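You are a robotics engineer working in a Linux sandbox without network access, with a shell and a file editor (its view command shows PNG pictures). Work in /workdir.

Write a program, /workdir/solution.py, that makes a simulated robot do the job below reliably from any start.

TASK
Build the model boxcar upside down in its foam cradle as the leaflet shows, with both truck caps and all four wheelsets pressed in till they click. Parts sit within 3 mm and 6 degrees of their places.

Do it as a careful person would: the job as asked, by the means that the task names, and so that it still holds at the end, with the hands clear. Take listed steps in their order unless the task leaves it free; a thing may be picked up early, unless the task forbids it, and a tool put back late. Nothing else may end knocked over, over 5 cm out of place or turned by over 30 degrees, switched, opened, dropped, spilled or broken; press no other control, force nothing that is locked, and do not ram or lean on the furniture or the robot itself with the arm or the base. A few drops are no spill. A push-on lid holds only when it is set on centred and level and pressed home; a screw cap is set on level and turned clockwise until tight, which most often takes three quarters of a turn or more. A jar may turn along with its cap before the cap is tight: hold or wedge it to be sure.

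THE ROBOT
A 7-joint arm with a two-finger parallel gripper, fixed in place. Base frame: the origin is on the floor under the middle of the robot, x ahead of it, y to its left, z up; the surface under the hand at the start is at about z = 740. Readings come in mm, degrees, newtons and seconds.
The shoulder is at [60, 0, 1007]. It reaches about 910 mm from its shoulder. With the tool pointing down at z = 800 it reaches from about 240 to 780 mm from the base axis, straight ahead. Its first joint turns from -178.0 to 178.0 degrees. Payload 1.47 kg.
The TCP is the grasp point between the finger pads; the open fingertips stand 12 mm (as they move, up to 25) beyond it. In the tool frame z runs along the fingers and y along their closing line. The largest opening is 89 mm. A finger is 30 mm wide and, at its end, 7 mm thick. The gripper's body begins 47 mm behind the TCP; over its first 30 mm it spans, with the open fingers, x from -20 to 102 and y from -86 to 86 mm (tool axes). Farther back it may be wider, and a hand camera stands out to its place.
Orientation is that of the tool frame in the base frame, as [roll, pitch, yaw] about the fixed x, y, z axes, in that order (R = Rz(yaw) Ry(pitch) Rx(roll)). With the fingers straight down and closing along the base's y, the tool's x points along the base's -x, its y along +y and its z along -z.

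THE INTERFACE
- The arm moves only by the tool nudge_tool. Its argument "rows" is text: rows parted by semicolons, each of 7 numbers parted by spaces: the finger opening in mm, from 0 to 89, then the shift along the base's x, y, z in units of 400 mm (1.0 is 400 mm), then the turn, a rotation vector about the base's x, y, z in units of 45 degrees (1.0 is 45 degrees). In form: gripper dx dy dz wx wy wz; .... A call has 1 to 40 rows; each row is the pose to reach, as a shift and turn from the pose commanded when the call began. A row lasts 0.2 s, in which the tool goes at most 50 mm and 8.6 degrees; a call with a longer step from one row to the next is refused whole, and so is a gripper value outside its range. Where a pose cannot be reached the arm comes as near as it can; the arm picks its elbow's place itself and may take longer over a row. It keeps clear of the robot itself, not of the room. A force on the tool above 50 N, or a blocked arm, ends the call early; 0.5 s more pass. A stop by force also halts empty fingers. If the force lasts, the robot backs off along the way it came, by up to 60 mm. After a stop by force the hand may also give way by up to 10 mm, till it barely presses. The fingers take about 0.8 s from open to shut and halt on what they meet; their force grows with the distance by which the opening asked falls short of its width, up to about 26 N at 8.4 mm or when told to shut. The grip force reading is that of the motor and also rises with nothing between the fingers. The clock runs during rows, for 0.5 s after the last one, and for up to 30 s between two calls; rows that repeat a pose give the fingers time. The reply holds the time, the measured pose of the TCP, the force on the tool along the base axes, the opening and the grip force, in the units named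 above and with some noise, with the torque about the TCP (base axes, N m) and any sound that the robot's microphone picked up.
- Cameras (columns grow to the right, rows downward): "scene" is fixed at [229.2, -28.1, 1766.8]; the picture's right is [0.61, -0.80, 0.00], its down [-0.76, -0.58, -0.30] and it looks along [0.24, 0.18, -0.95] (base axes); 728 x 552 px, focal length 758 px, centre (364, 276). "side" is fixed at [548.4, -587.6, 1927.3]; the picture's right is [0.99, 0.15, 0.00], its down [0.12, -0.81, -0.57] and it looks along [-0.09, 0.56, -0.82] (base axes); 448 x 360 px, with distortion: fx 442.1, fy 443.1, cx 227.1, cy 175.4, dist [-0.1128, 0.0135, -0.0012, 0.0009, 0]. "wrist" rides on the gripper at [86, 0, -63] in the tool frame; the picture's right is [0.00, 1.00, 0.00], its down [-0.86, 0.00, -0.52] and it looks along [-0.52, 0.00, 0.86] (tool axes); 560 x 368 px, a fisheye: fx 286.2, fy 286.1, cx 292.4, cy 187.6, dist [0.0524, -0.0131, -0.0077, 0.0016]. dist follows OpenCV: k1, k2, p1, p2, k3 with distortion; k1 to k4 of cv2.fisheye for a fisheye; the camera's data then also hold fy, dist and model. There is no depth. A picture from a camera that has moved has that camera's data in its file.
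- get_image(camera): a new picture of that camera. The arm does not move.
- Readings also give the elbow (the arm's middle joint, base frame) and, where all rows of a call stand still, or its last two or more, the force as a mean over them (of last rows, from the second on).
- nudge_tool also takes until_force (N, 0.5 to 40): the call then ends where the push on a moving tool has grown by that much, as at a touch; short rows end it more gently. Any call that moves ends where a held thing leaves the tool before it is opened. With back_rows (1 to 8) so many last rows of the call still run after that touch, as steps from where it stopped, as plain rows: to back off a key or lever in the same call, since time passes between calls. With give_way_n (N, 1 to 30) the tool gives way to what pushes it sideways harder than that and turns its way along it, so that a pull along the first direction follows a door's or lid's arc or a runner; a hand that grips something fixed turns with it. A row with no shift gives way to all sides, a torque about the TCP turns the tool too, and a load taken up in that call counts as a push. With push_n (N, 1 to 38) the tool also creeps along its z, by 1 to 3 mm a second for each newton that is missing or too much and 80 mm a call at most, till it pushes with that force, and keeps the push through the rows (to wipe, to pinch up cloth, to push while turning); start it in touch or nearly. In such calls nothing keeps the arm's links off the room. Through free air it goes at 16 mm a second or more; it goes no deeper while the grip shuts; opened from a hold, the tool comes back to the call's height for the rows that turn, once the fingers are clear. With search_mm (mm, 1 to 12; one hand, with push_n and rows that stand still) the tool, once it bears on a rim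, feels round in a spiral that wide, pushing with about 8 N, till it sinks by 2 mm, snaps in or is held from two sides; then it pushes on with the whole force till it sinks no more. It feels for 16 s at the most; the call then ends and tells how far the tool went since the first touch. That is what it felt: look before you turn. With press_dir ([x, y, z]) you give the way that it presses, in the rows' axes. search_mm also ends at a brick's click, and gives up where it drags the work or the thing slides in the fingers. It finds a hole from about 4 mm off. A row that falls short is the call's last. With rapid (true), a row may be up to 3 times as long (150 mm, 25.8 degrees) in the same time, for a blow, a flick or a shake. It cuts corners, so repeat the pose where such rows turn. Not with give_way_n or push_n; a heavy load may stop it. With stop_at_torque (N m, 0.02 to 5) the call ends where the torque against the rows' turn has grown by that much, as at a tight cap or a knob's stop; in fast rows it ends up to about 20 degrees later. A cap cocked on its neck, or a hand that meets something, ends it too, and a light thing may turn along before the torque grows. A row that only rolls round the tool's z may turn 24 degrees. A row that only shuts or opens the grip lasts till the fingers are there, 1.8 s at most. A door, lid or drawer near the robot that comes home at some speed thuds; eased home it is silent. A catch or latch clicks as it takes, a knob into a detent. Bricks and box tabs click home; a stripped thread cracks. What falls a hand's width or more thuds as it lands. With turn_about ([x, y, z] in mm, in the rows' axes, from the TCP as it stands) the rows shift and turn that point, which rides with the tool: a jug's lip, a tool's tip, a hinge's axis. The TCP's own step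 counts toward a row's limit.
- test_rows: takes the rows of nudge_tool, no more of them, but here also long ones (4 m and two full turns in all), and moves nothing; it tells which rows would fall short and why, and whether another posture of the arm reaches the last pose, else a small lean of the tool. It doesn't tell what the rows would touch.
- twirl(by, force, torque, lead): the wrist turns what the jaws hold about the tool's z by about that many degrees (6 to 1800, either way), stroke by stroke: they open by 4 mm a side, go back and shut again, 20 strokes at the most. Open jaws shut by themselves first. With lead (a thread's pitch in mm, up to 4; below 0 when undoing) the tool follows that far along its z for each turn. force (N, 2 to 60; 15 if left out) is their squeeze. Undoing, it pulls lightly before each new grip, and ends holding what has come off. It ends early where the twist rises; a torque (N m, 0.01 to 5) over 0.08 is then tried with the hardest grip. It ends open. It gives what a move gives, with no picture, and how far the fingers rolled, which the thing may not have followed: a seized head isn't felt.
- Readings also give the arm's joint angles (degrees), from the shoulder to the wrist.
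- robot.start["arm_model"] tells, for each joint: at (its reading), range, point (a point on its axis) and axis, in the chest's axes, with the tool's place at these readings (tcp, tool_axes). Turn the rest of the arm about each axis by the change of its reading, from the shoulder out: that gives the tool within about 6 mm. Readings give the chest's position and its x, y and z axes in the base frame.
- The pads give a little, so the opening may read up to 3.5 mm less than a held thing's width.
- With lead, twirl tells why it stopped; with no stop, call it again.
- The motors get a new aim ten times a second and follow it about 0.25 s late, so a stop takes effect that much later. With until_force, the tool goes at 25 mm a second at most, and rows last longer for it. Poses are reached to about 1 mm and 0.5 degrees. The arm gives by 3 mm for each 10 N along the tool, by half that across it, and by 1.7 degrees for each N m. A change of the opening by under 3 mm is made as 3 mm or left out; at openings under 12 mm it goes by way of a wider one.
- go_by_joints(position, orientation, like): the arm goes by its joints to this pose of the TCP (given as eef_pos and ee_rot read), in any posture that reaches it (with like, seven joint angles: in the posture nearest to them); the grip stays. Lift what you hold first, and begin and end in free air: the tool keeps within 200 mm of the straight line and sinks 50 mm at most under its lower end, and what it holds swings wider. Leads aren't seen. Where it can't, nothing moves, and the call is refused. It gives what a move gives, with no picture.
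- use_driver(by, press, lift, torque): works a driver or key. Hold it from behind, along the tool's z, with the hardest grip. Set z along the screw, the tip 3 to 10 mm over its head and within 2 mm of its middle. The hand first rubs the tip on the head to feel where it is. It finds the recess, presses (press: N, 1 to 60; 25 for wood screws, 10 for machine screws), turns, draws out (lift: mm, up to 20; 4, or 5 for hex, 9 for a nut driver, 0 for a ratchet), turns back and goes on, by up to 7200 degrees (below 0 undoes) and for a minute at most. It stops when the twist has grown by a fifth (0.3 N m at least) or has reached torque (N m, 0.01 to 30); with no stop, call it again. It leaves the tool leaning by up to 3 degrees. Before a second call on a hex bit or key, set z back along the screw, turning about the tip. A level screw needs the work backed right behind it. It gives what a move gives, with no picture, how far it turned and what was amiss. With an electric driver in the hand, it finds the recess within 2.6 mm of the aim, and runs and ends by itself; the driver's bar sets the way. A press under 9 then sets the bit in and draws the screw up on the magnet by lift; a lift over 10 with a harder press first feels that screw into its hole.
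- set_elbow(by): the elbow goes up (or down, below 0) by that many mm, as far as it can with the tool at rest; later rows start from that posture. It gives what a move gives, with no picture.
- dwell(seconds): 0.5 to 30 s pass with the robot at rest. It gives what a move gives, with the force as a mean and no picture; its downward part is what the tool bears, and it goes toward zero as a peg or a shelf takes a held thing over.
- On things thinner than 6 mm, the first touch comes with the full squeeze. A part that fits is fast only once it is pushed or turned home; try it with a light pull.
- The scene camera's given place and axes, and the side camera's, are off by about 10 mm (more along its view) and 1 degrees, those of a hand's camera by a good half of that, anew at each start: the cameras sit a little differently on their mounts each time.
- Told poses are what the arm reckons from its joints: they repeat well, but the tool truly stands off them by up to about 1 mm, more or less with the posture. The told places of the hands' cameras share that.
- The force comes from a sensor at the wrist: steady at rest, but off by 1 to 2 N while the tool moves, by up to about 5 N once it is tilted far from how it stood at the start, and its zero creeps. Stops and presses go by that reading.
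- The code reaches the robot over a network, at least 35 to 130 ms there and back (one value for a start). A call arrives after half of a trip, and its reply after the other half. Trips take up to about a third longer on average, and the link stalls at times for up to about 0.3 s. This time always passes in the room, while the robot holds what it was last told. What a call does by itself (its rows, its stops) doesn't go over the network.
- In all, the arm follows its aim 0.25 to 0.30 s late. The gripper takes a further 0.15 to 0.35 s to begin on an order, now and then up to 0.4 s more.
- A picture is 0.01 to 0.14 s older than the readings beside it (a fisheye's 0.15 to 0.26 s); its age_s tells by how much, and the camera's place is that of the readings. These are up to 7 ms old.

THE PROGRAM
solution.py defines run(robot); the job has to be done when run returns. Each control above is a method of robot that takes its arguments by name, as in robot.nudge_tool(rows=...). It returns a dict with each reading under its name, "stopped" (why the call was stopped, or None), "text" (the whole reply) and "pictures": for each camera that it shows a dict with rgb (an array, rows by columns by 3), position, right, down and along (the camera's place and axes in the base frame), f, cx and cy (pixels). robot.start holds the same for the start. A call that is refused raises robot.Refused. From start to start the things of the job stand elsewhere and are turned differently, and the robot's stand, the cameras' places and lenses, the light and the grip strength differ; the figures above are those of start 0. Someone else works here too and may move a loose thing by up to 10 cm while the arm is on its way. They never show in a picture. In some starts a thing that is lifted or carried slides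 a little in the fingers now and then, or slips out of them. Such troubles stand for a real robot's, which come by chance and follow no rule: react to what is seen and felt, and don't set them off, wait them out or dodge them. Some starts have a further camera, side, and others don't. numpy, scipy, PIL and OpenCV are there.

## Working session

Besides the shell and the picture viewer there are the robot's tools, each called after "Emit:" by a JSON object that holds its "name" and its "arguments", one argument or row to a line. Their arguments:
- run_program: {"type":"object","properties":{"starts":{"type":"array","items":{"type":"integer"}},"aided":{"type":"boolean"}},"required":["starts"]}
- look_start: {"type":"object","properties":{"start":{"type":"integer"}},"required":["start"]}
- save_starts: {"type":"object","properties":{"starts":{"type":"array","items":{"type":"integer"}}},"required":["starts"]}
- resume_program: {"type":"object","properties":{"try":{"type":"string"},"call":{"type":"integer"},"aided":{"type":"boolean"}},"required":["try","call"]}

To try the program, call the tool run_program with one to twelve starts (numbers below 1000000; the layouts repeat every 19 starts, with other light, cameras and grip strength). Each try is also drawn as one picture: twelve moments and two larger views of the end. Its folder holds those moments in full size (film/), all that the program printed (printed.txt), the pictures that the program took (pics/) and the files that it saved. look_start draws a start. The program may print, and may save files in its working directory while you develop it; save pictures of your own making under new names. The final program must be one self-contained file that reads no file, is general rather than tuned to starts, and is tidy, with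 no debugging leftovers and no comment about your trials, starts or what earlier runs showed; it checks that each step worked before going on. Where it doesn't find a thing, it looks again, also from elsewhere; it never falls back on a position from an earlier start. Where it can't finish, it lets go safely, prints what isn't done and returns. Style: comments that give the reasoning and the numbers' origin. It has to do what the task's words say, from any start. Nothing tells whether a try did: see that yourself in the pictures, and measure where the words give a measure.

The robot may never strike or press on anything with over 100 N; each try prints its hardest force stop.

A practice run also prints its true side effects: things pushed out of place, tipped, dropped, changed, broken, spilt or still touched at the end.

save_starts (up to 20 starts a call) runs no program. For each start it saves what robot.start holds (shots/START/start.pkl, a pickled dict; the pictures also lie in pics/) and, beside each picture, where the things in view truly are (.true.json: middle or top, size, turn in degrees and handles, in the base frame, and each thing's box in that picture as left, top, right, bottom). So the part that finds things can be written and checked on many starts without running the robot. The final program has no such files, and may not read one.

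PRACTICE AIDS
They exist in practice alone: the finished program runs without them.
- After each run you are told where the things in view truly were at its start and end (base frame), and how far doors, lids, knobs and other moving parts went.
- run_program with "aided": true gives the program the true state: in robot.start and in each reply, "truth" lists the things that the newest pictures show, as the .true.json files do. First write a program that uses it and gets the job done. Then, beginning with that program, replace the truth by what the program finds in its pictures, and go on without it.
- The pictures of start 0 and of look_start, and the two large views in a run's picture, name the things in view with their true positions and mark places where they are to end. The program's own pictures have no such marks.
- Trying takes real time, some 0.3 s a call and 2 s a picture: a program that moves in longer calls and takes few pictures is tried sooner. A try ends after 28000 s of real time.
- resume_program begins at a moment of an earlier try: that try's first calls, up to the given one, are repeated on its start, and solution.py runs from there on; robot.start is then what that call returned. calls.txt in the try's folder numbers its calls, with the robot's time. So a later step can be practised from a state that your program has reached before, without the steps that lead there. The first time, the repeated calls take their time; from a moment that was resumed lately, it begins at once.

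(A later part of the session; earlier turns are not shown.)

```bash
cd /workdir && cat src/d_fit.py src/e_room.py src/f_arm.py
```

```text
# ---------------------------------------------------------------- fitting shapes to pictures

class Guess:
    """A pose to be fitted, with the spread of what is known beforehand (mm and degrees, own axes)."""

    def __init__(self, T, spread):
        self.T, self.prior, self.spread = T.copy(), T.copy(), np.array(spread, float)


def told_pose(picture):
    axes = np.c_[picture["right"], picture["down"], picture["along"]]
    return pose(picture["position"], Rotation.from_matrix(axes).as_matrix())


class View:
    """A picture with its lens, the tool's pose and the opening of the fingers at that moment."""

    def __init__(self, picture, tool, mount, opening=None):
        self.rgb = np.asarray(picture["rgb"], np.float32)[..., :3]
        self.focal = np.array([picture["f"], picture.get("fy", picture["f"])])
        self.centre = np.array([picture["cx"], picture["cy"]])
        self.fisheye = picture.get("model") == "fisheye"
        self.dist = np.array(picture.get("dist", np.zeros(5)), float)
        self.tool, self.mount, self.opening = tool, mount, opening
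        self.slack = Guess(np.eye(4), [1e-4] * 6)
        # The root evens out the grain. Differences of hue count double: they have a third of the grain.
        tones = cv2.GaussianBlur(np.sqrt(self.rgb + 8) * 16, (0, 0), 0.5)
        self.tones = 2 * tones - tones.mean(-1, keepdims=True)

    def tensor(self):
        """The structure tensor: the local means of gx gx, gx gy and gy gy, over all colours."""
        gx, gy = (cv2.Sobel(self.tones, -1, *order) / 8 for order in ((1, 0), (0, 1)))
        return cv2.GaussianBlur(np.dstack([(a * b).sum(-1) for a, b in ((gx, gx), (gx, gy), (gy, gy))]), (0, 0), 1)

    def camera(self):
        return self.tool @ self.slack.T @ self.mount.T

    def project(self, points):
        """Pixels for points in the camera's frame."""
        x, z, k = points[..., :2], points[..., 2:], self.dist
        if self.fisheye:
            t = np.arctan2(norm(x)[..., None], z)
            q = unit(x) * t * (1 + k[0] * t**2 + k[1] * t**4 + k[2] * t**6 + k[3] * t**8)
        else:
            q = x / np.maximum(z, 1e-3)
            r2 = np.minimum(norm(q)[..., None] ** 2, 2.0)
            q = q * (1 + k[0] * r2 + k[1] * r2**2 + k[4] * r2**3)
        return q * self.focal + self.centre

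    def pixels(self, points):
        """Pixels for points in the base frame."""
        return self.project(apply(inv(self.camera()), points))

    def framed(self, uv, margin=3):
        height, width = self.rgb.shape[:2]
        inside = (uv >= margin).all(-1) & (uv <= np.array([width, height]) - 1 - margin).all(-1)
        # The fisheye's corners are black from about 1.05 focal lengths out.
        return inside & (norm((uv - self.centre) / self.focal) < 1.0)


def sample(image, uv):
    """Bilinear samples of a picture at an array of pixels."""
    x = np.clip(uv[..., 0], 0, image.shape[1] - 1.001)
    y = np.clip(uv[..., 1], 0, image.shape[0] - 1.001)
    i, j = y.astype(int), x.astype(int)
    a, b = (y - i)[..., None], (x - j)[..., None]
    return ((image[i, j] * (1 - b) + image[i, j + 1] * b) * (1 - a)
            + (image[i + 1, j] * (1 - b) + image[i + 1, j + 1] * b) * a)


def sharpness(tensor, normals, grain):
    """How much of the change in the picture runs along these normals, 0 to 1; little if it is faint."""
    (xx, xy, yy), (x, y) = np.moveaxis(tensor, -1, 0), np.moveaxis(normals, -1, 0)
    return (xx * x * x + 2 * xy * x * y + yy * y * y) / (xx + yy + grain)


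class Sighting:
    """One shape in one view. Its guess is in the tool's frame if it is held, else in the base frame.

    The screens are other sightings in that view which may stand in front of it.
    """

    def __init__(self, view, shape, guess, held=False, screens=()):
        self.view, self.shape, self.guess, self.held, self.screens = view, shape, guess, held, list(screens)

    def in_camera(self):
        camera = self.view.mount.T if self.held else self.view.camera()
        return inv(camera) @ self.guess.T

    def outline(self):
        """Finds the edge points in sight, their pixels, and the outward normals in the picture."""
        view, T = self.view, self.in_camera()
        rows, outer, self.index = self.shape.seen_edges(inv(T)[:3, 3])
        points = apply(T, rows[:, 0])
        uv = view.project(points)
        seen = view.framed(uv) & (points[:, 2] > 10)
        screens = [(s.shape, s.in_camera()) for s in self.screens]
        if view.opening is not None:
            screens.append((finger_screen(round(view.opening)), inv(view.mount.T)))
        for shape, S in screens:
            seen[seen] = ~shape.hides(apply(inv(S), points[seen]), inv(S)[:3, 3])
        rows, points, self.uv = rows[seen], points[seen], uv[seen]
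        self.points, self.outer, self.index = rows[:, 0], outer[seen], self.index[seen]
        along = view.project(points + 0.1 * rows[:, 1] @ T[:3, :3].T) - self.uv
        outward = view.project(points + 0.1 * (rows[:, 2] + rows[:, 3]) @ T[:3, :3].T) - self.uv
        self.normals = unit(along[:, ::-1] * [1, -1])
        self.normals *= np.where((self.normals * outward).sum(1) < 0, -1, 1)[:, None]
        # Points that crowd on one pixel (far or foreshortened edges) share a single vote.
        self.share = np.minimum(1.0, norm(along) * 10 * self.shape.spacing / 2)
        return self

    def contrast(self, steps):
        """The change of colour per pixel across each edge point, at these distances from it."""
        uv = self.uv[:, None] + self.normals[:, None] * steps[:, None]
        across = self.normals[:, None] * 0.5
        along = across[..., ::-1] * [2, -2]
        change = sum(sample(self.view.tones, uv + k * along + across)
                     - sample(self.view.tones, uv + k * along - across) for k in (-1, 0, 1))
        return norm(change) / 3

    def match(self, reach):
        """Pairs each edge point with the likeliest edge in the picture within so many pixels."""
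        self.outline()
        steps = np.arange(-np.ceil(reach) - 1, np.ceil(reach) + 1.1, 0.5)
        c = self.contrast(steps)
        peaks = (c[:, 1:-1] >= c[:, :-2]) & (c[:, 1:-1] > c[:, 2:])
        k = 1 + np.argmax(peaks * np.sqrt(c[:, 1:-1]) * np.exp(-(steps[1:-1] / reach) ** 2), axis=1)
        i = np.arange(len(k))
        before, peak, after = c[i, k - 1], c[i, k], c[i, k + 1]
        self.gaps = steps[k] + 0.25 * np.clip((after - before) / (2 * peak - before - after + 1e-6), -1, 1)
        self.targets = self.uv + self.normals * self.gaps[:, None]
        # Grain and soft shadows change by up to 3 levels a pixel, true edges by 6 and more.
        self.strength = peaks.any(1) * peak**4 / (peak**4 + 5.0**4)
        self.weights = self.strength * self.share * np.where(self.outer, 1.0, 0.3)

    def equations(self, scale):
        """The residuals, their robust weights, and their slopes by each guess that they depend on."""
        view, T = self.view, self.in_camera()
        points = apply(T, self.points)
        uv = view.project(points)
        residuals = ((self.targets - uv) * self.normals).sum(1)
        slope = np.stack([((view.project(points + 0.01 * e) - uv) * self.normals).sum(1) * 100
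                          for e in np.eye(3)], axis=1)

        def by_twist(frame):
            g = slope @ frame[:3, :3]
            return np.c_[g, np.radians(np.cross(apply(inv(frame), points), g))]

        slopes = {self.guess: by_twist(T), view.mount: -by_twist(np.eye(4))}
        if not self.held:
            slopes[view.slack] = -by_twist(inv(view.mount.T))
        return residuals, self.weights / (1 + (residuals / scale) ** 2) ** 2, slopes

    def leads(self, moves):
        """Poses, of those that these moves lead to, that put the most of the shape on edges; best first."""
        if not len(self.outline().points):
            return
        start, moves = self.guess.T, np.array(moves)
        every = len(self.points) // 200 + 1
        points = np.c_[self.points, np.ones(len(self.points))][::every]
        uv = self.view.project(np.einsum("nij,mj->nmi", (self.in_camera() @ moves)[:, :3], points))
        tensor = cv2.remap(self.view.tensor, uv.astype(np.float32), None, cv2.INTER_LINEAR)
        scores = sharpness(tensor, self.normals[::every], 20) ** 2 @ self.share[::every]
        while scores.max() > 0:
            best = scores.argmax()
            yield start @ moves[best]
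            scores[norm(uv - uv[best]).max(1) < 5] = 0

    def hunt(self, moves, tries=3):
        """Fits the guess from where it is and from the best leads, and keeps the likeliest outcome."""
        guess, start, results = self.guess, self.guess.T, []
        for T in [start, *itertools.islice(self.leads(moves), tries)]:
            guess.T = guess.prior = T
            fit([self], [guess], (3, 2, 1.5))
            results.append((self.evidence() - 2 * min(norm((guess.T - start)[:3, 3]), 2), guess.T))
        guess.T = guess.prior = max(results, key=lambda result: result[0])[1]

    def swivel(self, reach):
        """Turns the guess about its z to where the shape lies best on the edges."""
        self.guess.T = self.guess.prior = next(self.leads([flat(yaw=yaw) for yaw in range(-reach, reach + 1)]), self.guess.T)

    def evidence(self):
        """A vote for each edge point that lies on an edge of its own direction, and some off for the others."""
        self.match(1.5)
        aligned = sharpness(sample(self.view.tensor, self.targets), self.normals, 4)
        return self.share @ (self.strength * aligned * np.exp(-self.gaps**2) - 0.25)

    def agreement(self):
        """The share of the outline that lies within about a pixel of an edge in the picture."""
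        self.match(1.5)
        votes = self.share * self.outer
        return (votes * self.strength * np.exp(-self.gaps**2 / 2)).sum() / max(votes.sum(), 8.0)


def fit(sightings, guesses, reaches=(5, 3, 2, 1.5, 1.5)):
    """Moves the guesses till the shapes lie on their edges: Gauss-Newton with a shrinking search."""
    at = {g: slice(6 * k, 6 * k + 6) for k, g in enumerate(guesses)}
    for reach in reaches:
        for sighting in sightings:
            sighting.match(reach)
        for _ in range(3):
            H = np.diag(np.concatenate([g.spread**-2.0 for g in guesses]))
            b = H @ np.concatenate([untwist(inv(g.T) @ g.prior) for g in guesses])
            for sighting in sightings:
                residuals, weights, slopes = sighting.equations(0.8 * reach)
                slopes = {g: J for g, J in slopes.items() if g in at}
                for g, J in slopes.items():
                    b[at[g]] += J.T @ (weights * residuals)
                    for h, K in slopes.items():
                        H[at[g], at[h]] += J.T @ (K * weights[:, None])
            step = np.linalg.solve(H, b)
            for g in guesses:
                g.T = g.T @ twist(step[at[g]])
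    return np.sqrt(np.diag(np.linalg.inv(H))).reshape(-1, 6)


# ---------------------------------------------------------------- clearance
# A block is a box in space, as four rows: its middle and its three half edges.

def block(x0, x1, y0, y1, z0, z1):
    low, high = np.array([x0, y0, z0], float), np.array([x1, y1, z1], float)
    return np.vstack([(low + high) / 2, np.diag(abs(high - low) / 2)])


def placed(T, blocks):
    moved = np.reshape(blocks, (-1, 4, 3)) @ T[:3, :3].T
    moved[:, 0] += T[:3, 3]
    return moved


def bounds(solid):
    return block(*np.c_[solid.corners.min(0), solid.corners.max(0)].ravel())


@functools.lru_cache(None)
def blocks_of(shape):
    return np.array([bounds(solid) for solid in shape.solids])


def parting(a, b, axes):
    """The widest gap between blocks a and b along any of these axes; below 0 where they overlap."""
    def along(rows):
        return abs(axes @ np.swapaxes(rows, -1, -2)).sum(-1)

    gaps = along(a[..., :1, :] - b[..., :1, :]) - along(a[..., 1:, :]) - along(b[..., 1:, :])
    return np.where(norm(axes) > 0.5, gaps, -np.inf).max(-1)


def clearance(moving, standing, enough=25.0):
    """The least gap between two sets of blocks, by the separating axis test."""
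    near = parting(moving[:, None], standing[None], unit(standing[None, :, 1:])) < enough
    if not near.any():
        return enough
    a, b = (blocks[k] for blocks, k in zip((moving, standing), np.nonzero(near)))
    A, B = unit(a[:, 1:]), unit(b[:, 1:])
    across = np.cross(A[:, :, None], B[:, None]).reshape(-1, 9, 3)
    across = unit(across) * (norm(across) > 1e-3)[..., None]
    return min(enough, parting(a, b, np.concatenate([A, B, across], axis=1)).min())


@functools.lru_cache(256)
def finger_blocks(opening):
    tip, y = tip_length(opening), opening / 2
    return np.array([block(-15, 15, s * y, s * (y + thick), tip - top, tip - foot)
                     for s in SIDES for foot, top, thick in FINGER])


SHOULDER = np.array([60.0, 0.0, 1007.0])


class Posture:
    """How the arm stands, with its elbow up, for a pose of the tool. The sizes are the arm model's."""

    UPPER_ARM, FOREARM = 297.7, 351.2  # from axis to axis
    # The palm and the housing, the camera and the box opposite it, the last joint and its plug, and
    # the wrist's bend; measured from afar, with 4 mm to spare.
    HAND = np.array([block(-24, 24, -58, 58, -77, -45), block(-44, 44, -61, 61, -150, -77),
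                     block(0, 105, -24, 24, -100, -45), block(-64, 0, -22, 22, -120, -72),
                     block(-52, 52, -52, 52, -300, -150), block(-16, 16, -64, 0, -180, -145)])
    WRIST = block(-50, 70, -55, 55, -50, 55)
    LINK = block(-48, 48, -108, 55, -330, 48)  # the forearm bows out to the right

    def __init__(self, tool):
        self.tool, along = tool, tool[:3, 2]
        # The wrist bends about an axis 247 mm up the tool and 76 mm off it, towards the forearm.
        centre = foot = tool[:3, 3] - 247 * along
        for _ in range(4):
            ray = centre - SHOULDER
            span, outward = norm(ray), unit(ray * [1, 1, 0])
            cosine = (self.FOREARM**2 + span**2 - self.UPPER_ARM**2) / (2 * self.FOREARM * span)
            # The forearm's axis runs 12.75 degrees steeper than the line from the elbow to the wrist.
            slope = np.arccos(min(cosine, 1)) + np.radians(12.75) - np.arcsin(ray[2] / span)
            forearm = outward * np.cos(slope) - UP * np.sin(slope)
            offset = unit(forearm - along * (forearm @ along))
            centre = foot - 76 * offset
        self.centre, self.outward, self.forearm, self.offset = centre, outward, forearm, offset
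        self.left = cross(offset, along)
        self.wind = np.degrees(np.arctan2(-offset @ tool[:3, 1], offset @ tool[:3, 0]))  # the last joint
        # The arm spans 649 mm when straight. A wrist that is nearly straight or rolled over may flip,
        # which would swing the forearm about.
        self.sound = (150 < span < 636 and forearm @ along < np.cos(np.radians(15))
                      and self.left @ cross(UP, outward) > 0)

    def blocks(self, opening):
        wrist = pose(self.centre, np.c_[self.offset, self.left, -self.tool[:3, 2]])
        link = pose(self.centre, np.c_[cross(self.left, self.forearm), self.left, self.forearm])
        return np.vstack([placed(self.tool, np.vstack([finger_blocks(opening), self.HAND])),
                          placed(wrist, self.WRIST), placed(link, self.LINK)])


# The cradle is fixed to the bench, so the furniture is known once the body has been found. The
# bench's frame lies on the table under the body's middle, with x along the body to the right and
# y towards the wall. Each block has 2 to 5 mm to spare.
TABLE_LOW, TABLE_HIGH = np.array([-395.0, -214.0]), np.array([490.0, 207.0])
CRADLE = np.array([block(-126, 126, -40, 40, 0, 29), block(-115, 115, -29, 29, 0, BODY_HEIGHT)]
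                  + [block(s * POST - 4, s * POST + 4, -4, 4, 0, BODY_HEIGHT + POST_HEIGHT) for s in SIDES])
SURROUNDINGS = np.array([
    block(-900, 1200, 202, 400, -700, 1200),  # the wall
    # The shelving on the left is open between its posts, up to the rail of a shelf.
    block(-900, -410, -215, -160, -700, 1200), block(-900, -410, 150, 400, -700, 1200),
    block(-900, -410, -215, 400, 285, 1200), block(-900, -510, -215, 400, -700, 1200)])
FURNITURE = np.array([
    block(431, 460, -41, 1, 0, 88), block(431, 460, 29, 72, 0, 117),  # the next kit's bridge piers, on the right
    block(441, 470, -111, -69, 0, 64), block(481, 500, -166, -144, 0, 87),  # its abutment and signal
    block(490, 700, -214, -70, 0, 70), block(497, 1200, -70, 207, 0, 330)])  # its girder and track; its leaflet
SHELF_POST = (-425.0, -185.0)  # the shelving's front post
TABLE_TOP = block(-410, 1200, -214, 207, -60, -3)  # sunk by 3 mm, as fingertips may come right down

# The leaflet leans back by 18 degrees. Its frame lies on the middle of its foot, with z up the sheet.
LEAFLET_LEAN = pose(turn=spin("x", -18))
LEAFLET_WIDTH, LEAFLET_HEIGHT = 420.0, 305.0


def leaflet_blocks(foot, spare=4.0):
    """The sheet, and its prop behind it as four steps."""
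    x = LEAFLET_WIDTH / 2 + spare
    prop = [block(-x, x, 23 * k + 25, 140, 0, 72 * k + 72) for k in range(4)]
    return np.vstack([placed(foot @ LEAFLET_LEAN, block(-x, x, -3, 30, 0, LEAFLET_HEIGHT + 4)), placed(foot, prop)])


# ---------------------------------------------------------------- the arm

class Trouble(Exception):
    """A step did not work; the text says why."""


def swing_and_heading(tool):
    """Splits the tool's turn into a heading, followed by a swing (a rotation vector) off the plumb."""
    axis = np.cross(-UP, tool[:3, 2])
    swing = unit(axis) * np.arctan2(norm(axis), -tool[2, 2])
    return swing, yaw_of(Rotation.from_rotvec(-swing).as_matrix() @ tool[:3, :3])


def stride(start, end, step, wound=None):
    """Poses from start (left out) to end, turning the way that keeps the last joint in its range."""
    (swing0, heading0), (swing1, heading1) = swing_and_heading(start), swing_and_heading(end)
    wind0, wind1 = Posture(start).wind, Posture(end).wind
    if wound is not None:
        wind0 = wound + wrap(wind0 - wound)
    # Heading and wind add up to the arm's bearing, which changes by less than half a turn.
    turn = wrap(heading1 + wind1 - heading0 - wind0) + wind0 - wind1
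    if abs(wrap(heading1 - heading0)) < 8:
        turn = wrap(heading1 - heading0)
    degrees = abs(turn) + np.degrees(norm(swing1 - swing0))  # a row may turn by 8.6 at most
    count = int(max(1, np.ceil(norm(end[:3, 3] - start[:3, 3]) / step), np.ceil(degrees / 8)))
    return [pose(start[:3, 3] + t * (end - start)[:3, 3],
                 Rotation.from_rotvec(swing0 + t * (swing1 - swing0)).as_matrix() @ downward(heading0 + t * turn))
            for t in np.arange(1, count + 1) / count]


class Arm:
    """Moves in absolute poses. The robot's rows count from the pose last commanded, the aim."""

    def __init__(self, robot):
        self.robot, self.heard, self.knocks = robot, [], 0
        self.note(robot.start)
        self.aim, self.opening = self.tool, min(89.0, self.width)
        self.told_mount = inv(self.tool) @ told_pose(robot.start["pictures"]["wrist"])
        self.mount = Guess(self.told_mount, [8, 8, 8, 0.6, 0.6, 0.6])

    def note(self, reply):
        self.tool = pose(reply["eef_pos"], Rotation.from_euler("xyz", reply["ee_rot"], degrees=True).as_matrix())
        self.width, self.stopped = reply["width"], reply["stopped"]
        self.wound, self.elbow = reply["joint angles"][6], np.array(reply["elbow"])
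        self.force = np.array(reply["contact_force"])
        self.heard += re.findall("snap|click|pop", str(reply.get("heard")))

    def rows(self, poses):
        rows, last = [], np.zeros(3)
        for T in poses:
            turn = Rotation.from_matrix(T[:3, :3] @ self.aim[:3, :3].T).as_rotvec(degrees=True)
            # Past half a turn the rotation vector has to run on, not flip over.
            last = min(turn, turn - 360 * unit(turn), key=lambda vector: norm(vector - last))
            values = (self.opening, *(T[:3, 3] - self.aim[:3, 3]) / 400, *last / 45)
            rows.append(" ".join(f"{value:.6f}" for value in values))
        return "; ".join(rows)

    def can_follow(self, poses):
        every = len(poses) // 40 + 1
        return "would fall short" not in self.robot.test_rows(rows=self.rows(poses[::-every][::-1]))["text"]

    def follow(self, poses, **options):
        """Runs through the poses, a row each, and tells whether nothing ended that early."""
        for k in range(0, len(poses), 36):
            some = poses[k:k + 36]
            self.note(self.robot.nudge_tool(rows=self.rows(some), **options))
            start, self.aim = self.aim, some[-1]
            miss = untwist(inv(self.aim) @ self.tool)
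            if "on the row's line" in str(self.stopped):
                # Such moves are straight, and the aim stays on their line, as far along as the tool got.
                way = unit((self.aim - start)[:3, 3])
                self.aim = shifted(self.aim, way * (way @ (self.tool - self.aim)[:3, 3]))
                return False
            if self.stopped or norm(miss[:3]) > 4 or norm(miss[3:]) > 3:
                self.aim = self.tool
                if re.search("blocked|passed its limit", str(self.stopped)):
                    self.back_out([start] + some)
                return False
        return True

    def back_out(self, way):
        """After a knock, goes back a little along the way it came, which is known to be free."""
        reached = np.argmin([norm(untwist(inv(T) @ self.tool) * [1, 1, 1, 4, 4, 4]) for T in way])
        rows = []
        for T in way[max(0, reached - 2):max(1, reached)][::-1]:
            rows += stride(rows[-1] if rows else self.aim, T, 15)
        self.note(self.robot.nudge_tool(rows=self.rows(rows)))
        self.aim, self.knocks = self.tool, self.knocks + 1
        if self.knocks == 3:
            raise Trouble("the arm keeps meeting something that it hasn't seen")

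    def go(self, goal, step=30, rest=1, **options):
        return self.follow(stride(self.aim, goal, step, self.wound) + [goal] * rest, **options)

    def rise(self, height, step=15):
        return self.go(shifted(self.aim, height * UP), step)

    def feel(self, shift, force, step=1.0):
        """Shifts by this much at most, and tells whether it met that force on the way."""
        self.go(shifted(self.aim, shift), step, rest=0, until_force=force)
        return bool(self.stopped)

    def push(self, force, **options):
        """Pushes along the fingers with this force. The aim sinks meanwhile, by the arm's give."""
        self.note(self.robot.nudge_tool(rows=self.rows([self.aim] * 4), push_n=force, **options))

    def ease_off(self, height):
        """Rises from a push, and takes the aim afresh from where the arm then is."""
        self.note(self.robot.nudge_tool(rows=self.rows([shifted(self.aim, k * UP) for k in np.linspace(2, height, 8)]
                                                       + [shifted(self.aim, height * UP)] * 2)))
        self.aim = self.tool

    def jaws(self, opening):
        self.opening = float(np.clip(opening, 0, 89))
        return self.follow([self.aim] * 3)

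    def look(self):
        picture = self.robot.get_image(camera="wrist")["pictures"]["wrist"]
        return View(picture, told_pose(picture) @ inv(self.told_mount), self.mount, self.width)
```

```bash
cd /workdir && cat src/g_pilot.py src/l_main.py src/z_log.py dev.py sub.py
```

```text
# ---------------------------------------------------------------- ways over the bench

class Thing:
    """A part of the kit where it was last seen. It is askew unless it stands upright on the table.

    It is sure once pictures from several sides have told how it lies; not sure (False) once there
    is reason for doubt; and neither (None) while it has just been seen from above.
    """

    def __init__(self, kind, T, score=1.0, fitted=False):
        self.kind, self.T, self.score, self.fitted = kind, T, score, fitted
        self.askew, self.sure = False, None

    def middle(self):
        return apply(self.T, self.kind.middle)

    def blocks(self):
        return placed(self.T, blocks_of(self.kind.shape))

    def overlaps(self, other):
        """Whether the two can't both be there. Parts may lie on the holder."""
        if (self.kind is HOLDER) != (other.kind is HOLDER):
            return False
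        twins = self.kind is other.kind and norm(self.middle() - other.middle()) < 10
        return twins or clearance(self.blocks(), other.blocks()) < -3


class Bench:
    """What is known of the workplace."""

    def __init__(self, body):
        self.set_body(body)
        self.leaflet = None
        self.things = []
        self.balks = []  # the tool's poses for the grasps that came to nothing

    def set_body(self, body):
        # The wall is on the far side from the robot.
        if apply(inv(body), SHOULDER)[1] > 0:
            body = body @ flat(yaw=180)
        self.body, self.frame = body, body @ flat(z=-BODY_HEIGHT)
        self.level = self.frame[2, 3]
        xs, ys = (np.arange(low + 5, high, 15.0) for low, high in zip(TABLE_LOW, TABLE_HIGH))
        self.cells = apply(self.frame, grid_of(xs, ys))
        self.unseen = np.ones(self.cells.shape[:2])

    def leaflet_blocks(self):
        if self.leaflet is None:  # till it is measured, all the room behind the cradle is its own
            return leaflet_blocks(self.frame @ flat(y=45), spare=120)
        return leaflet_blocks(self.leaflet)

    def fixed_blocks(self):
        return np.vstack([placed(self.frame, np.vstack([[TABLE_TOP], CRADLE, SURROUNDINGS, FURNITURE])), self.leaflet_blocks()])

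    def blocks(self, without=()):
        return np.vstack([self.fixed_blocks()] + [t.blocks() for t in self.things if t not in without])

    def loose(self, kind):
        return [thing for thing in self.things if thing.kind is kind and not thing.fitted]

    def forget(self, thing):
        self.things = [other for other in self.things if other is not thing]

    def over_table(self, points, margin=0.0):
        xy = apply(inv(self.frame), points)[..., :2]
        return (xy > TABLE_LOW + margin).all(-1) & (xy < TABLE_HIGH - margin).all(-1)


def least(values, floor):
    """The least of the values, or None as soon as one is under the floor."""
    result = np.inf
    for value in values:
        if value < floor:
            return None
        result = min(result, value)
    return result


class Pilot:
    """Takes the hand, and what it holds, from place to place without touching anything."""

    def __init__(self, arm, bench):
        self.arm, self.bench = arm, bench
        self.held, self.in_hand = None, None  # the thing, and its pose in the tool's frame

    def gap(self, posture, opening, obstacles):
        moving = posture.blocks(opening)
        if self.held:
            moving = np.vstack([moving, placed(posture.tool @ self.in_hand, blocks_of(self.held.kind.shape))])
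        return clearance(moving, obstacles)

    def ways(self, start, goal):
        """Lists of corners, straight over or by way of the bench's front, the best first."""
        def raised(T, height):
            return shifted(T, max(0.0, self.bench.level + height - T[2, 3]) * UP)

        def plumb(T):
            """The tool swung upright under the wrist."""
            return pose((T[:3, 3] - 247 * T[:3, 2]) * [1, 1, 0] + T[2, 3] * UP, downward(swing_and_heading(T)[1]))

        def in_front(T, height, y, upright):
            """Two corners: forward from T, as it is or swinging upright, and from there to the height."""
            x, _, z = apply(inv(self.bench.frame), T[:3, 3])
            return [pose(apply(self.bench.frame, (np.clip(x, -250, 250), y, level)), turned[:3, :3])
                    for level, turned in ((z, plumb(T) if upright else T), (height, plumb(T)))]

        def cost(corners):
            # A part is carried low, so that it has not far to fall.
            places = np.array([T[:3, 3] for T in [start] + corners])
            heights = (places[1:, 2] + places[:-1, 2]) / 2 - self.bench.level
            return norm(np.diff(places, axis=0)) @ (heights - 45 if self.held else np.ones(len(heights)))

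        ways = []
        # With the TCP 72 mm up, the fingertips and a held part pass over all that lies on the table.
        for height in (72, 90, 110, 135, 170, 220):
            first, last = raised(start, height), raised(goal, height)
            ways += [[first, last, goal], [first, plumb(first), plumb(last), last, goal]]
            for y, upright in itertools.product((-85, -140), (True, False)):
                leave, enter = in_front(first, height, y, upright), in_front(last, height, y, upright)[::-1]
                ways += [[first, *between, last, goal] for between in (enter, leave, leave + enter)]
        return sorted(ways, key=cost)

    def route(self, goal, opening):
        """The rows of the best way that is clear and in reach, or None."""
        arm, obstacles = self.arm, self.bench.blocks(without=[self.held])
        start = Posture(arm.aim)
        first, last = (self.gap(posture, opening, obstacles) for posture in (start, Posture(goal)))
        if last < 0:
            return None

        def gap_at(T):
            """A start that seems to be within something is forgiven, but less so with each millimetre from it."""
            posture, forgiven = Posture(T), max(0.0, -first - norm((T - arm.aim)[:3, 3]) / 5)
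            return self.gap(posture, opening, obstacles) + forgiven if posture.sound or not start.sound else -np.inf

        tight, refused = min(12.0, max(0.0, first) - 1, last - 1), 0
        for corners in self.ways(arm.aim, goal):
            rows = []
            for a, b in zip([arm.aim] + corners, corners):
                if np.allclose(a, b, atol=1e-3):
                    continue
                wound = None if rows else arm.wound
                # The hand turns only with 12 mm to spare; it enters and leaves a tight spot straight and slowly.
                turns = norm(untwist(inv(a) @ b)[3:]) > 8
                gap = least(map(gap_at, stride(a, b, 10, wound)), 12 if turns else tight)
                if gap is None:
                    break
                rows += stride(a, b, 32 if gap >= 12 else 14, wound) + [b]  # the repeat keeps the corner from being cut
            else:
                if not rows or arm.can_follow(rows):
                    return rows + [goal]
                refused += 1
                if refused == 3:
                    break
        return None

    def travel(self, goal, opening=None):
        """Goes there by a clear way, if there is one, and tells whether it arrived."""
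        arm = self.arm
        for _ in range(3):
            self.raise_elbow()
            rows = self.route(goal, arm.width if opening is None else min(opening, arm.width))
            if rows is None:
                return False
            if opening is not None and opening < arm.opening:
                arm.jaws(opening)
            if arm.follow(rows):
                if opening is not None and opening != arm.opening:
                    arm.jaws(opening)
                return True
            # The robot tells of a lost part up to a call late, which is no reason to stay.
            if self.held or "left the tool" not in str(arm.stopped):
                break
        return False

    def raise_elbow(self):
        """The arm lets its elbow drift sideways, but ways are planned for an elbow that is up."""
        if abs(cross(UP, Posture(self.arm.tool).outward) @ (self.arm.elbow - SHOULDER)) > 45:
            self.arm.note(self.arm.robot.set_elbow(by=100))

    def leave_shelving(self):
        """The hand may start among the shelves, its camera tucked behind their post. It feels its way out."""
        arm, frame = self.arm, self.bench.frame
        for _ in range(16):
            x, y, _ = apply(inv(frame), arm.aim[:3, 3])
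            if x > -250:
                return
            away = frame[:3, :3] @ (x - SHELF_POST[0], y - SHELF_POST[1], 0)
            if norm(away) < 160 and away @ arm.aim[:3, 0] < 0:  # the post is within the camera's reach
                way = unit(unit(away) - arm.aim[:3, 0])
            elif y > -150 and x < -320:  # the arm swings round the post
                way = cross(Posture(arm.aim).outward, UP)
            else:
                way = frame[:3, 0]
            if arm.feel(30 * way, 5, 2):
                arm.go(shifted(arm.aim, 12 * unit(unit(arm.force * [1, 1, 0]) - 0.5 * way)), 4)

    def viewpoints(self, point, distance, heading=None, side=UP):
        """Poses that show this point, best first: from that side, with the camera towards that heading."""
        camera = self.arm.mount.T[:3, 3]
        wish = swing_and_heading(self.arm.aim)[1] if heading is None else heading
        outward = np.cross(unit((point - SHOULDER) * [1, 1, 0]), UP)
        options = []
        for turn, pitch, lean in itertools.product(range(0, 360, 30), (0, 20), (0, 15, 30)):
            axes = Rotation.from_rotvec(lean * outward, degrees=True).as_matrix()
            axes = axes @ downward(wish + turn) @ spin("y", pitch)
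            for aside in (0,) if side is UP else (0, -25, 25):
                # The fingers leave the picture free from -6 to 43 degrees off the tool's z.
                sight = axes @ spin("x", aside) @ spin("y", -20) @ UP
                slant = np.degrees(np.arccos(min(1, -sight @ side)))
                cost = slant + 0.3 * lean + abs(wrap(turn)) * (0.05 if heading is None else 0.5)
                options.append((cost, pose(point - distance * sight - axes @ camera, axes)))
        obstacles = self.bench.blocks(without=[self.held])
        for _, T in sorted(options, key=lambda option: option[0]):
            posture = Posture(T)
            if posture.sound and abs(posture.wind) < 135 and self.gap(posture, 89, obstacles) > 20:
                yield T

    def look_at(self, point, distance, heading=None, side=UP):
        """A picture of this point from about so far away, or None where the hand can't get to see it."""
        for T in itertools.islice(self.viewpoints(point, distance, heading, side), 4):
            if self.travel(T, 89):
                return self.arm.look()
        return None


# ---------------------------------------------------------------- the job

def stand_clear(builder):
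    """Lets go of what may still be in the hand, on the table if it can, and takes the hand away."""
    arm, pilot, bench = builder.arm, builder.pilot, builder.bench
    try:
        if builder.picker.holds():
            builder.picker.set_down()
    except Trouble:
        arm.feel((bench.level - arm.tool[2, 3]) * UP, TOUCH, 4)
        pilot.held = None
        arm.jaws(arm.width + 12)
    if not pilot.look_at(bench.body[:3, 3], 280):
        arm.rise(40)


def run(robot):
    builder = None
    try:
        pilot, found = locate_body(Arm(robot))
        survey(pilot, found)
        builder = Builder(pilot)
        bench = pilot.bench; NOTE['body'] = bench.body; NOTE['mount'] = pilot.arm.mount.T; NOTE['told'] = pilot.arm.told_mount; NOTE['leaflet'] = bench.leaflet; snap(pilot); dbg('things', [(t.kind.name[:7], round(t.score, 2)) for t in bench.things]); HOOK(builder)
        builder.build()
    except (Trouble, robot.Refused) as trouble:
        print(f"Stopped: {trouble}.")
    undone = builder.unfinished() if builder else [str(seat) for seat in leaflet_steps()]
    print("Not done: " + ", ".join(undone) + "." if undone else "The boxcar is built.")
    if builder:
        stand_clear(builder)


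# ---- development only
import pickle, time, traceback
NOTE = {}; _LOG = []
np.set_printoptions(precision=2, suppress=True, linewidth=200, legacy='1.25')
class Logged:
    def __init__(self, robot):
        self.robot, self.start, self.Refused, self.log = robot, robot.start, robot.Refused, []
    def __getattr__(self, name):
        def call(**kw):
            r = getattr(self.robot, name)(**kw)
            self.log.append((name, kw, r))
            return r
        return call
_out = open('dev.txt', 'w')
def dbg(*a):
    print(len(_LOG[0].log), *a, file=_out); _out.flush()
_run = run
def run(robot):
    r = Logged(robot); _LOG.append(r); t = time.process_time()
    try:
        _run(r)
    finally:
        print('cpu', round(time.process_time() - t), 'calls', len(r.log), 'pics', sum(n == 'get_image' for n, _, _ in r.log))
        pickle.dump(dict(start=r.start, log=r.log, note=NOTE), open('log.pkl', 'wb'))
def snap(pilot):
    NOTE.setdefault('states', []).append((len(pilot.arm.robot.log), [(t.kind.name, t.T, t.score, t.fitted) for t in pilot.bench.things]))
import pickle,sys,glob
ns={}
def load():
    src=''.join(open(f).read() for f in sorted(glob.glob('/workdir/src/[a-k]_*.py')))
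    open('/workdir/_lib.py','w').write(src)
load()
from _lib import *
from mont import mont
def mount_of(start):
    T=pose(start['eef_pos'],Rotation.from_euler('xyz',start['ee_rot'],degrees=True).as_matrix())
    return inv(T)@told_pose(start['pictures']['wrist'])
def draw(sightings,scale=3,gamma=.7,crop=True,margin=15):
    v=sightings[0].view
    im=np.clip(255*(v.rgb/255)**gamma,0,255).astype('uint8')[:,:,::-1]
    im=cv2.resize(im,None,fx=scale,fy=scale,interpolation=cv2.INTER_CUBIC)
    U=[]
    for s in sightings:
        s.outline(); U.append(s.uv)
        for q,o in zip(s.uv,s.outer):
            cv2.circle(im,tuple((((q+.5)*scale-.5)*16).astype(int).tolist()),12,(0,255,0) if o else (255,255,0),-1,cv2.LINE_AA,4)
    U=np.vstack(U)
    if crop and len(U):
        a=np.maximum(U.min(0)-margin,0); b=U.max(0)+margin
        im=im[int(a[1]*scale):int(b[1]*scale),int(a[0]*scale):int(b[0]*scale)]
    return im
def shapefit(make,par,free,sightings,guesses,reaches=(4,3,2,1.5,1.5,1.2),sp=1.0):
    """joint fit of shape parameters and poses"""
    par=dict(par); p0=dict(par)
    at={g:slice(6*k,6*k+6) for k,g in enumerate(guesses)}; n=6*len(guesses); m=len(free)
    for reach in reaches:
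        sh=make(**par); shs=[make(**{**par,k:par[k]+1e-4}) for k in free]
        H=np.diag(np.concatenate([g.spread**-2.0 for g in guesses]+[np.ones(m)/sp**2]))
        b=H@np.concatenate([untwist(inv(g.T)@g.prior) for g in guesses]+[[p0[k]-par[k] for k in free]])
        R=[]
        for s in sightings:
            mine=getattr(s,'vary',True)
            if mine: s.shape=sh
            s.match(reach)
            r,w,sl=s.equations(.8*reach)
            J=np.zeros((len(r),n+m))
            for g,K in sl.items():
                if g in at: J[:,at[g]]=K
            T=s.in_camera(); eye=inv(T)[:3,3]
            if mine:
              for j,s2 in enumerate(shs):
                E=s2.all_edges(eye)
                if len(E)!=len(sh.all_edges(eye)): print('count',free[j]); continue
                J[:,n+j]=((s.view.project(apply(T,E[s.index,0]))-s.uv)*s.normals).sum(1)*1e4
            H+=J.T@(J*w[:,None]); b+=J.T@(w*r); R.append((r,w))
        d=np.linalg.solve(H,b)
        for g in guesses: g.T=g.T@twist(d[at[g]])
        for j,k in enumerate(free): par[k]+=d[n+j]
    sd=np.sqrt(np.diag(np.linalg.inv(H)))
    r=np.concatenate([x[0] for x in R]); w=np.concatenate([x[1] for x in R])
    print('rms',np.sqrt((r*r*w).sum()/w.sum()).round(3),' '.join('%s=%.2f(%.2f)'%(k,par[k],sd[n+j]) for j,k in enumerate(free)))
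    sh=make(**par)
    for s in sightings:
        if getattr(s,'vary',True): s.shape=sh
    return par
np.set_printoptions(precision=2,suppress=True,linewidth=180)
NAMES={'steel weight':WEIGHT,'underframe':UNDERFRAME,'knuckle coupler':COUPLER,'truck frame':TRUCK,'truck cap':CAP,'wheelset':WHEELSET}
def true_things(truth):
    out=[]
    for t in (truth['things'] if isinstance(truth,dict) else truth):
        k=NAMES.get(t['name'])
        if k: 
            T=flat(*t['centre'],t['yaw'])@pose(-k.middle); out.append(Thing(k,T))
    return out
def logviews(path):
    L=pickle.load(open(path+'/log.pkl','rb')); N=L['note']
    mount=Guess(N['mount'],[.01]*6); V=[]; w=L['start']['width']
    for k,(name,kw,r) in enumerate(L['log']):
        w=r.get('width',w)
        if name=='get_image' and kw['camera']=='wrist':
            p=r['pictures']['wrist']; v=View(p,told_pose(p)@inv(N['told']),mount,w); v.truth=r.get('truth'); v.call=k+1; V.append(v)
    return L,Bench(N['body']),V
def bgr(v,gamma=1): return np.clip(255*(v.rgb/255)**gamma,0,255).astype('uint8')[:,:,::-1].copy()
def wire(im,v,blocks,col=(0,255,0),scale=1):
    for b in np.reshape(blocks,(-1,4,3)):
        s=np.array(list(itertools.product((-1,1),repeat=3))); c=b[0]+s@b[1:]
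        for i in range(8):
            for j in range(i):
                if (s[i]!=s[j]).sum()==1:
                    P=np.linspace(c[i],c[j],60); Pc=apply(inv(v.camera()),P); uv=v.pixels(P)[unit(Pc)[:,2]>.4]
                    cv2.polylines(im,[(((uv+.5)*scale-.5)*16).astype('int32')],False,col,1,cv2.LINE_AA,4)
def recal(L,b,V):
    N=L['note']; mount=Guess(N['told'],[8,8,8,.6,.6,.6]); mount.T=N['mount'].copy()
    for v in V: v.mount=mount; v.slack=Guess(np.eye(4),[.4,.4,.4,.05,.05,.05])
    g=Guess(b.body,[30,30,.001,.001,.001,10]); S=[Sighting(v,BODY,g) for v in V]
    fit(S,[g,mount]+[v.slack for v in V],(3,3,2,1.5,1.5)); b.set_body(g.T); return [round(s.agreement(),2) for s in S]
def measured(path,call):
    """sightings as fitted in the run at this call"""
    L=pickle.load(open(path+'/log.pkl','rb')) if isinstance(path,str) else path
    N=L['note']; K={k.name:k for k in KINDS}
    c,slack,things,held,kind,isheld=[f for f in N['fits'] if f[0]==call][0]
    p=L['log'][c-1][2]['pictures']['wrist']; w=[r['width'] for _,_,r in L['log'][:c] if 'width' in r][-1]
    v=View(p,told_pose(p)@inv(N['told']),Guess(N['mount'],[.01]*6),w); v.slack.T=slack
    S=[Sighting(v,BODY,Guess(N['body'],[1e-3]*6))]+[Sighting(v,K[n].shape,Guess(T,[.3,.3,.05,.05,.05,1])) for T,n in things]
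    if held is not None: S.append(Sighting(v,K[kind].shape,Guess(held,[3,.3,.5,.3,1,1]),held=bool(isheld)))
    for s in S: s.screens=[o for o in S if o is not s]
    return S
def sub(f,a,b):
    f='/workdir/src/'+f+'.py'
    s=open(f).read(); assert s.count(a)==1,(f,a,s.count(a)); open(f,'w').write(s.replace(a,b))
```

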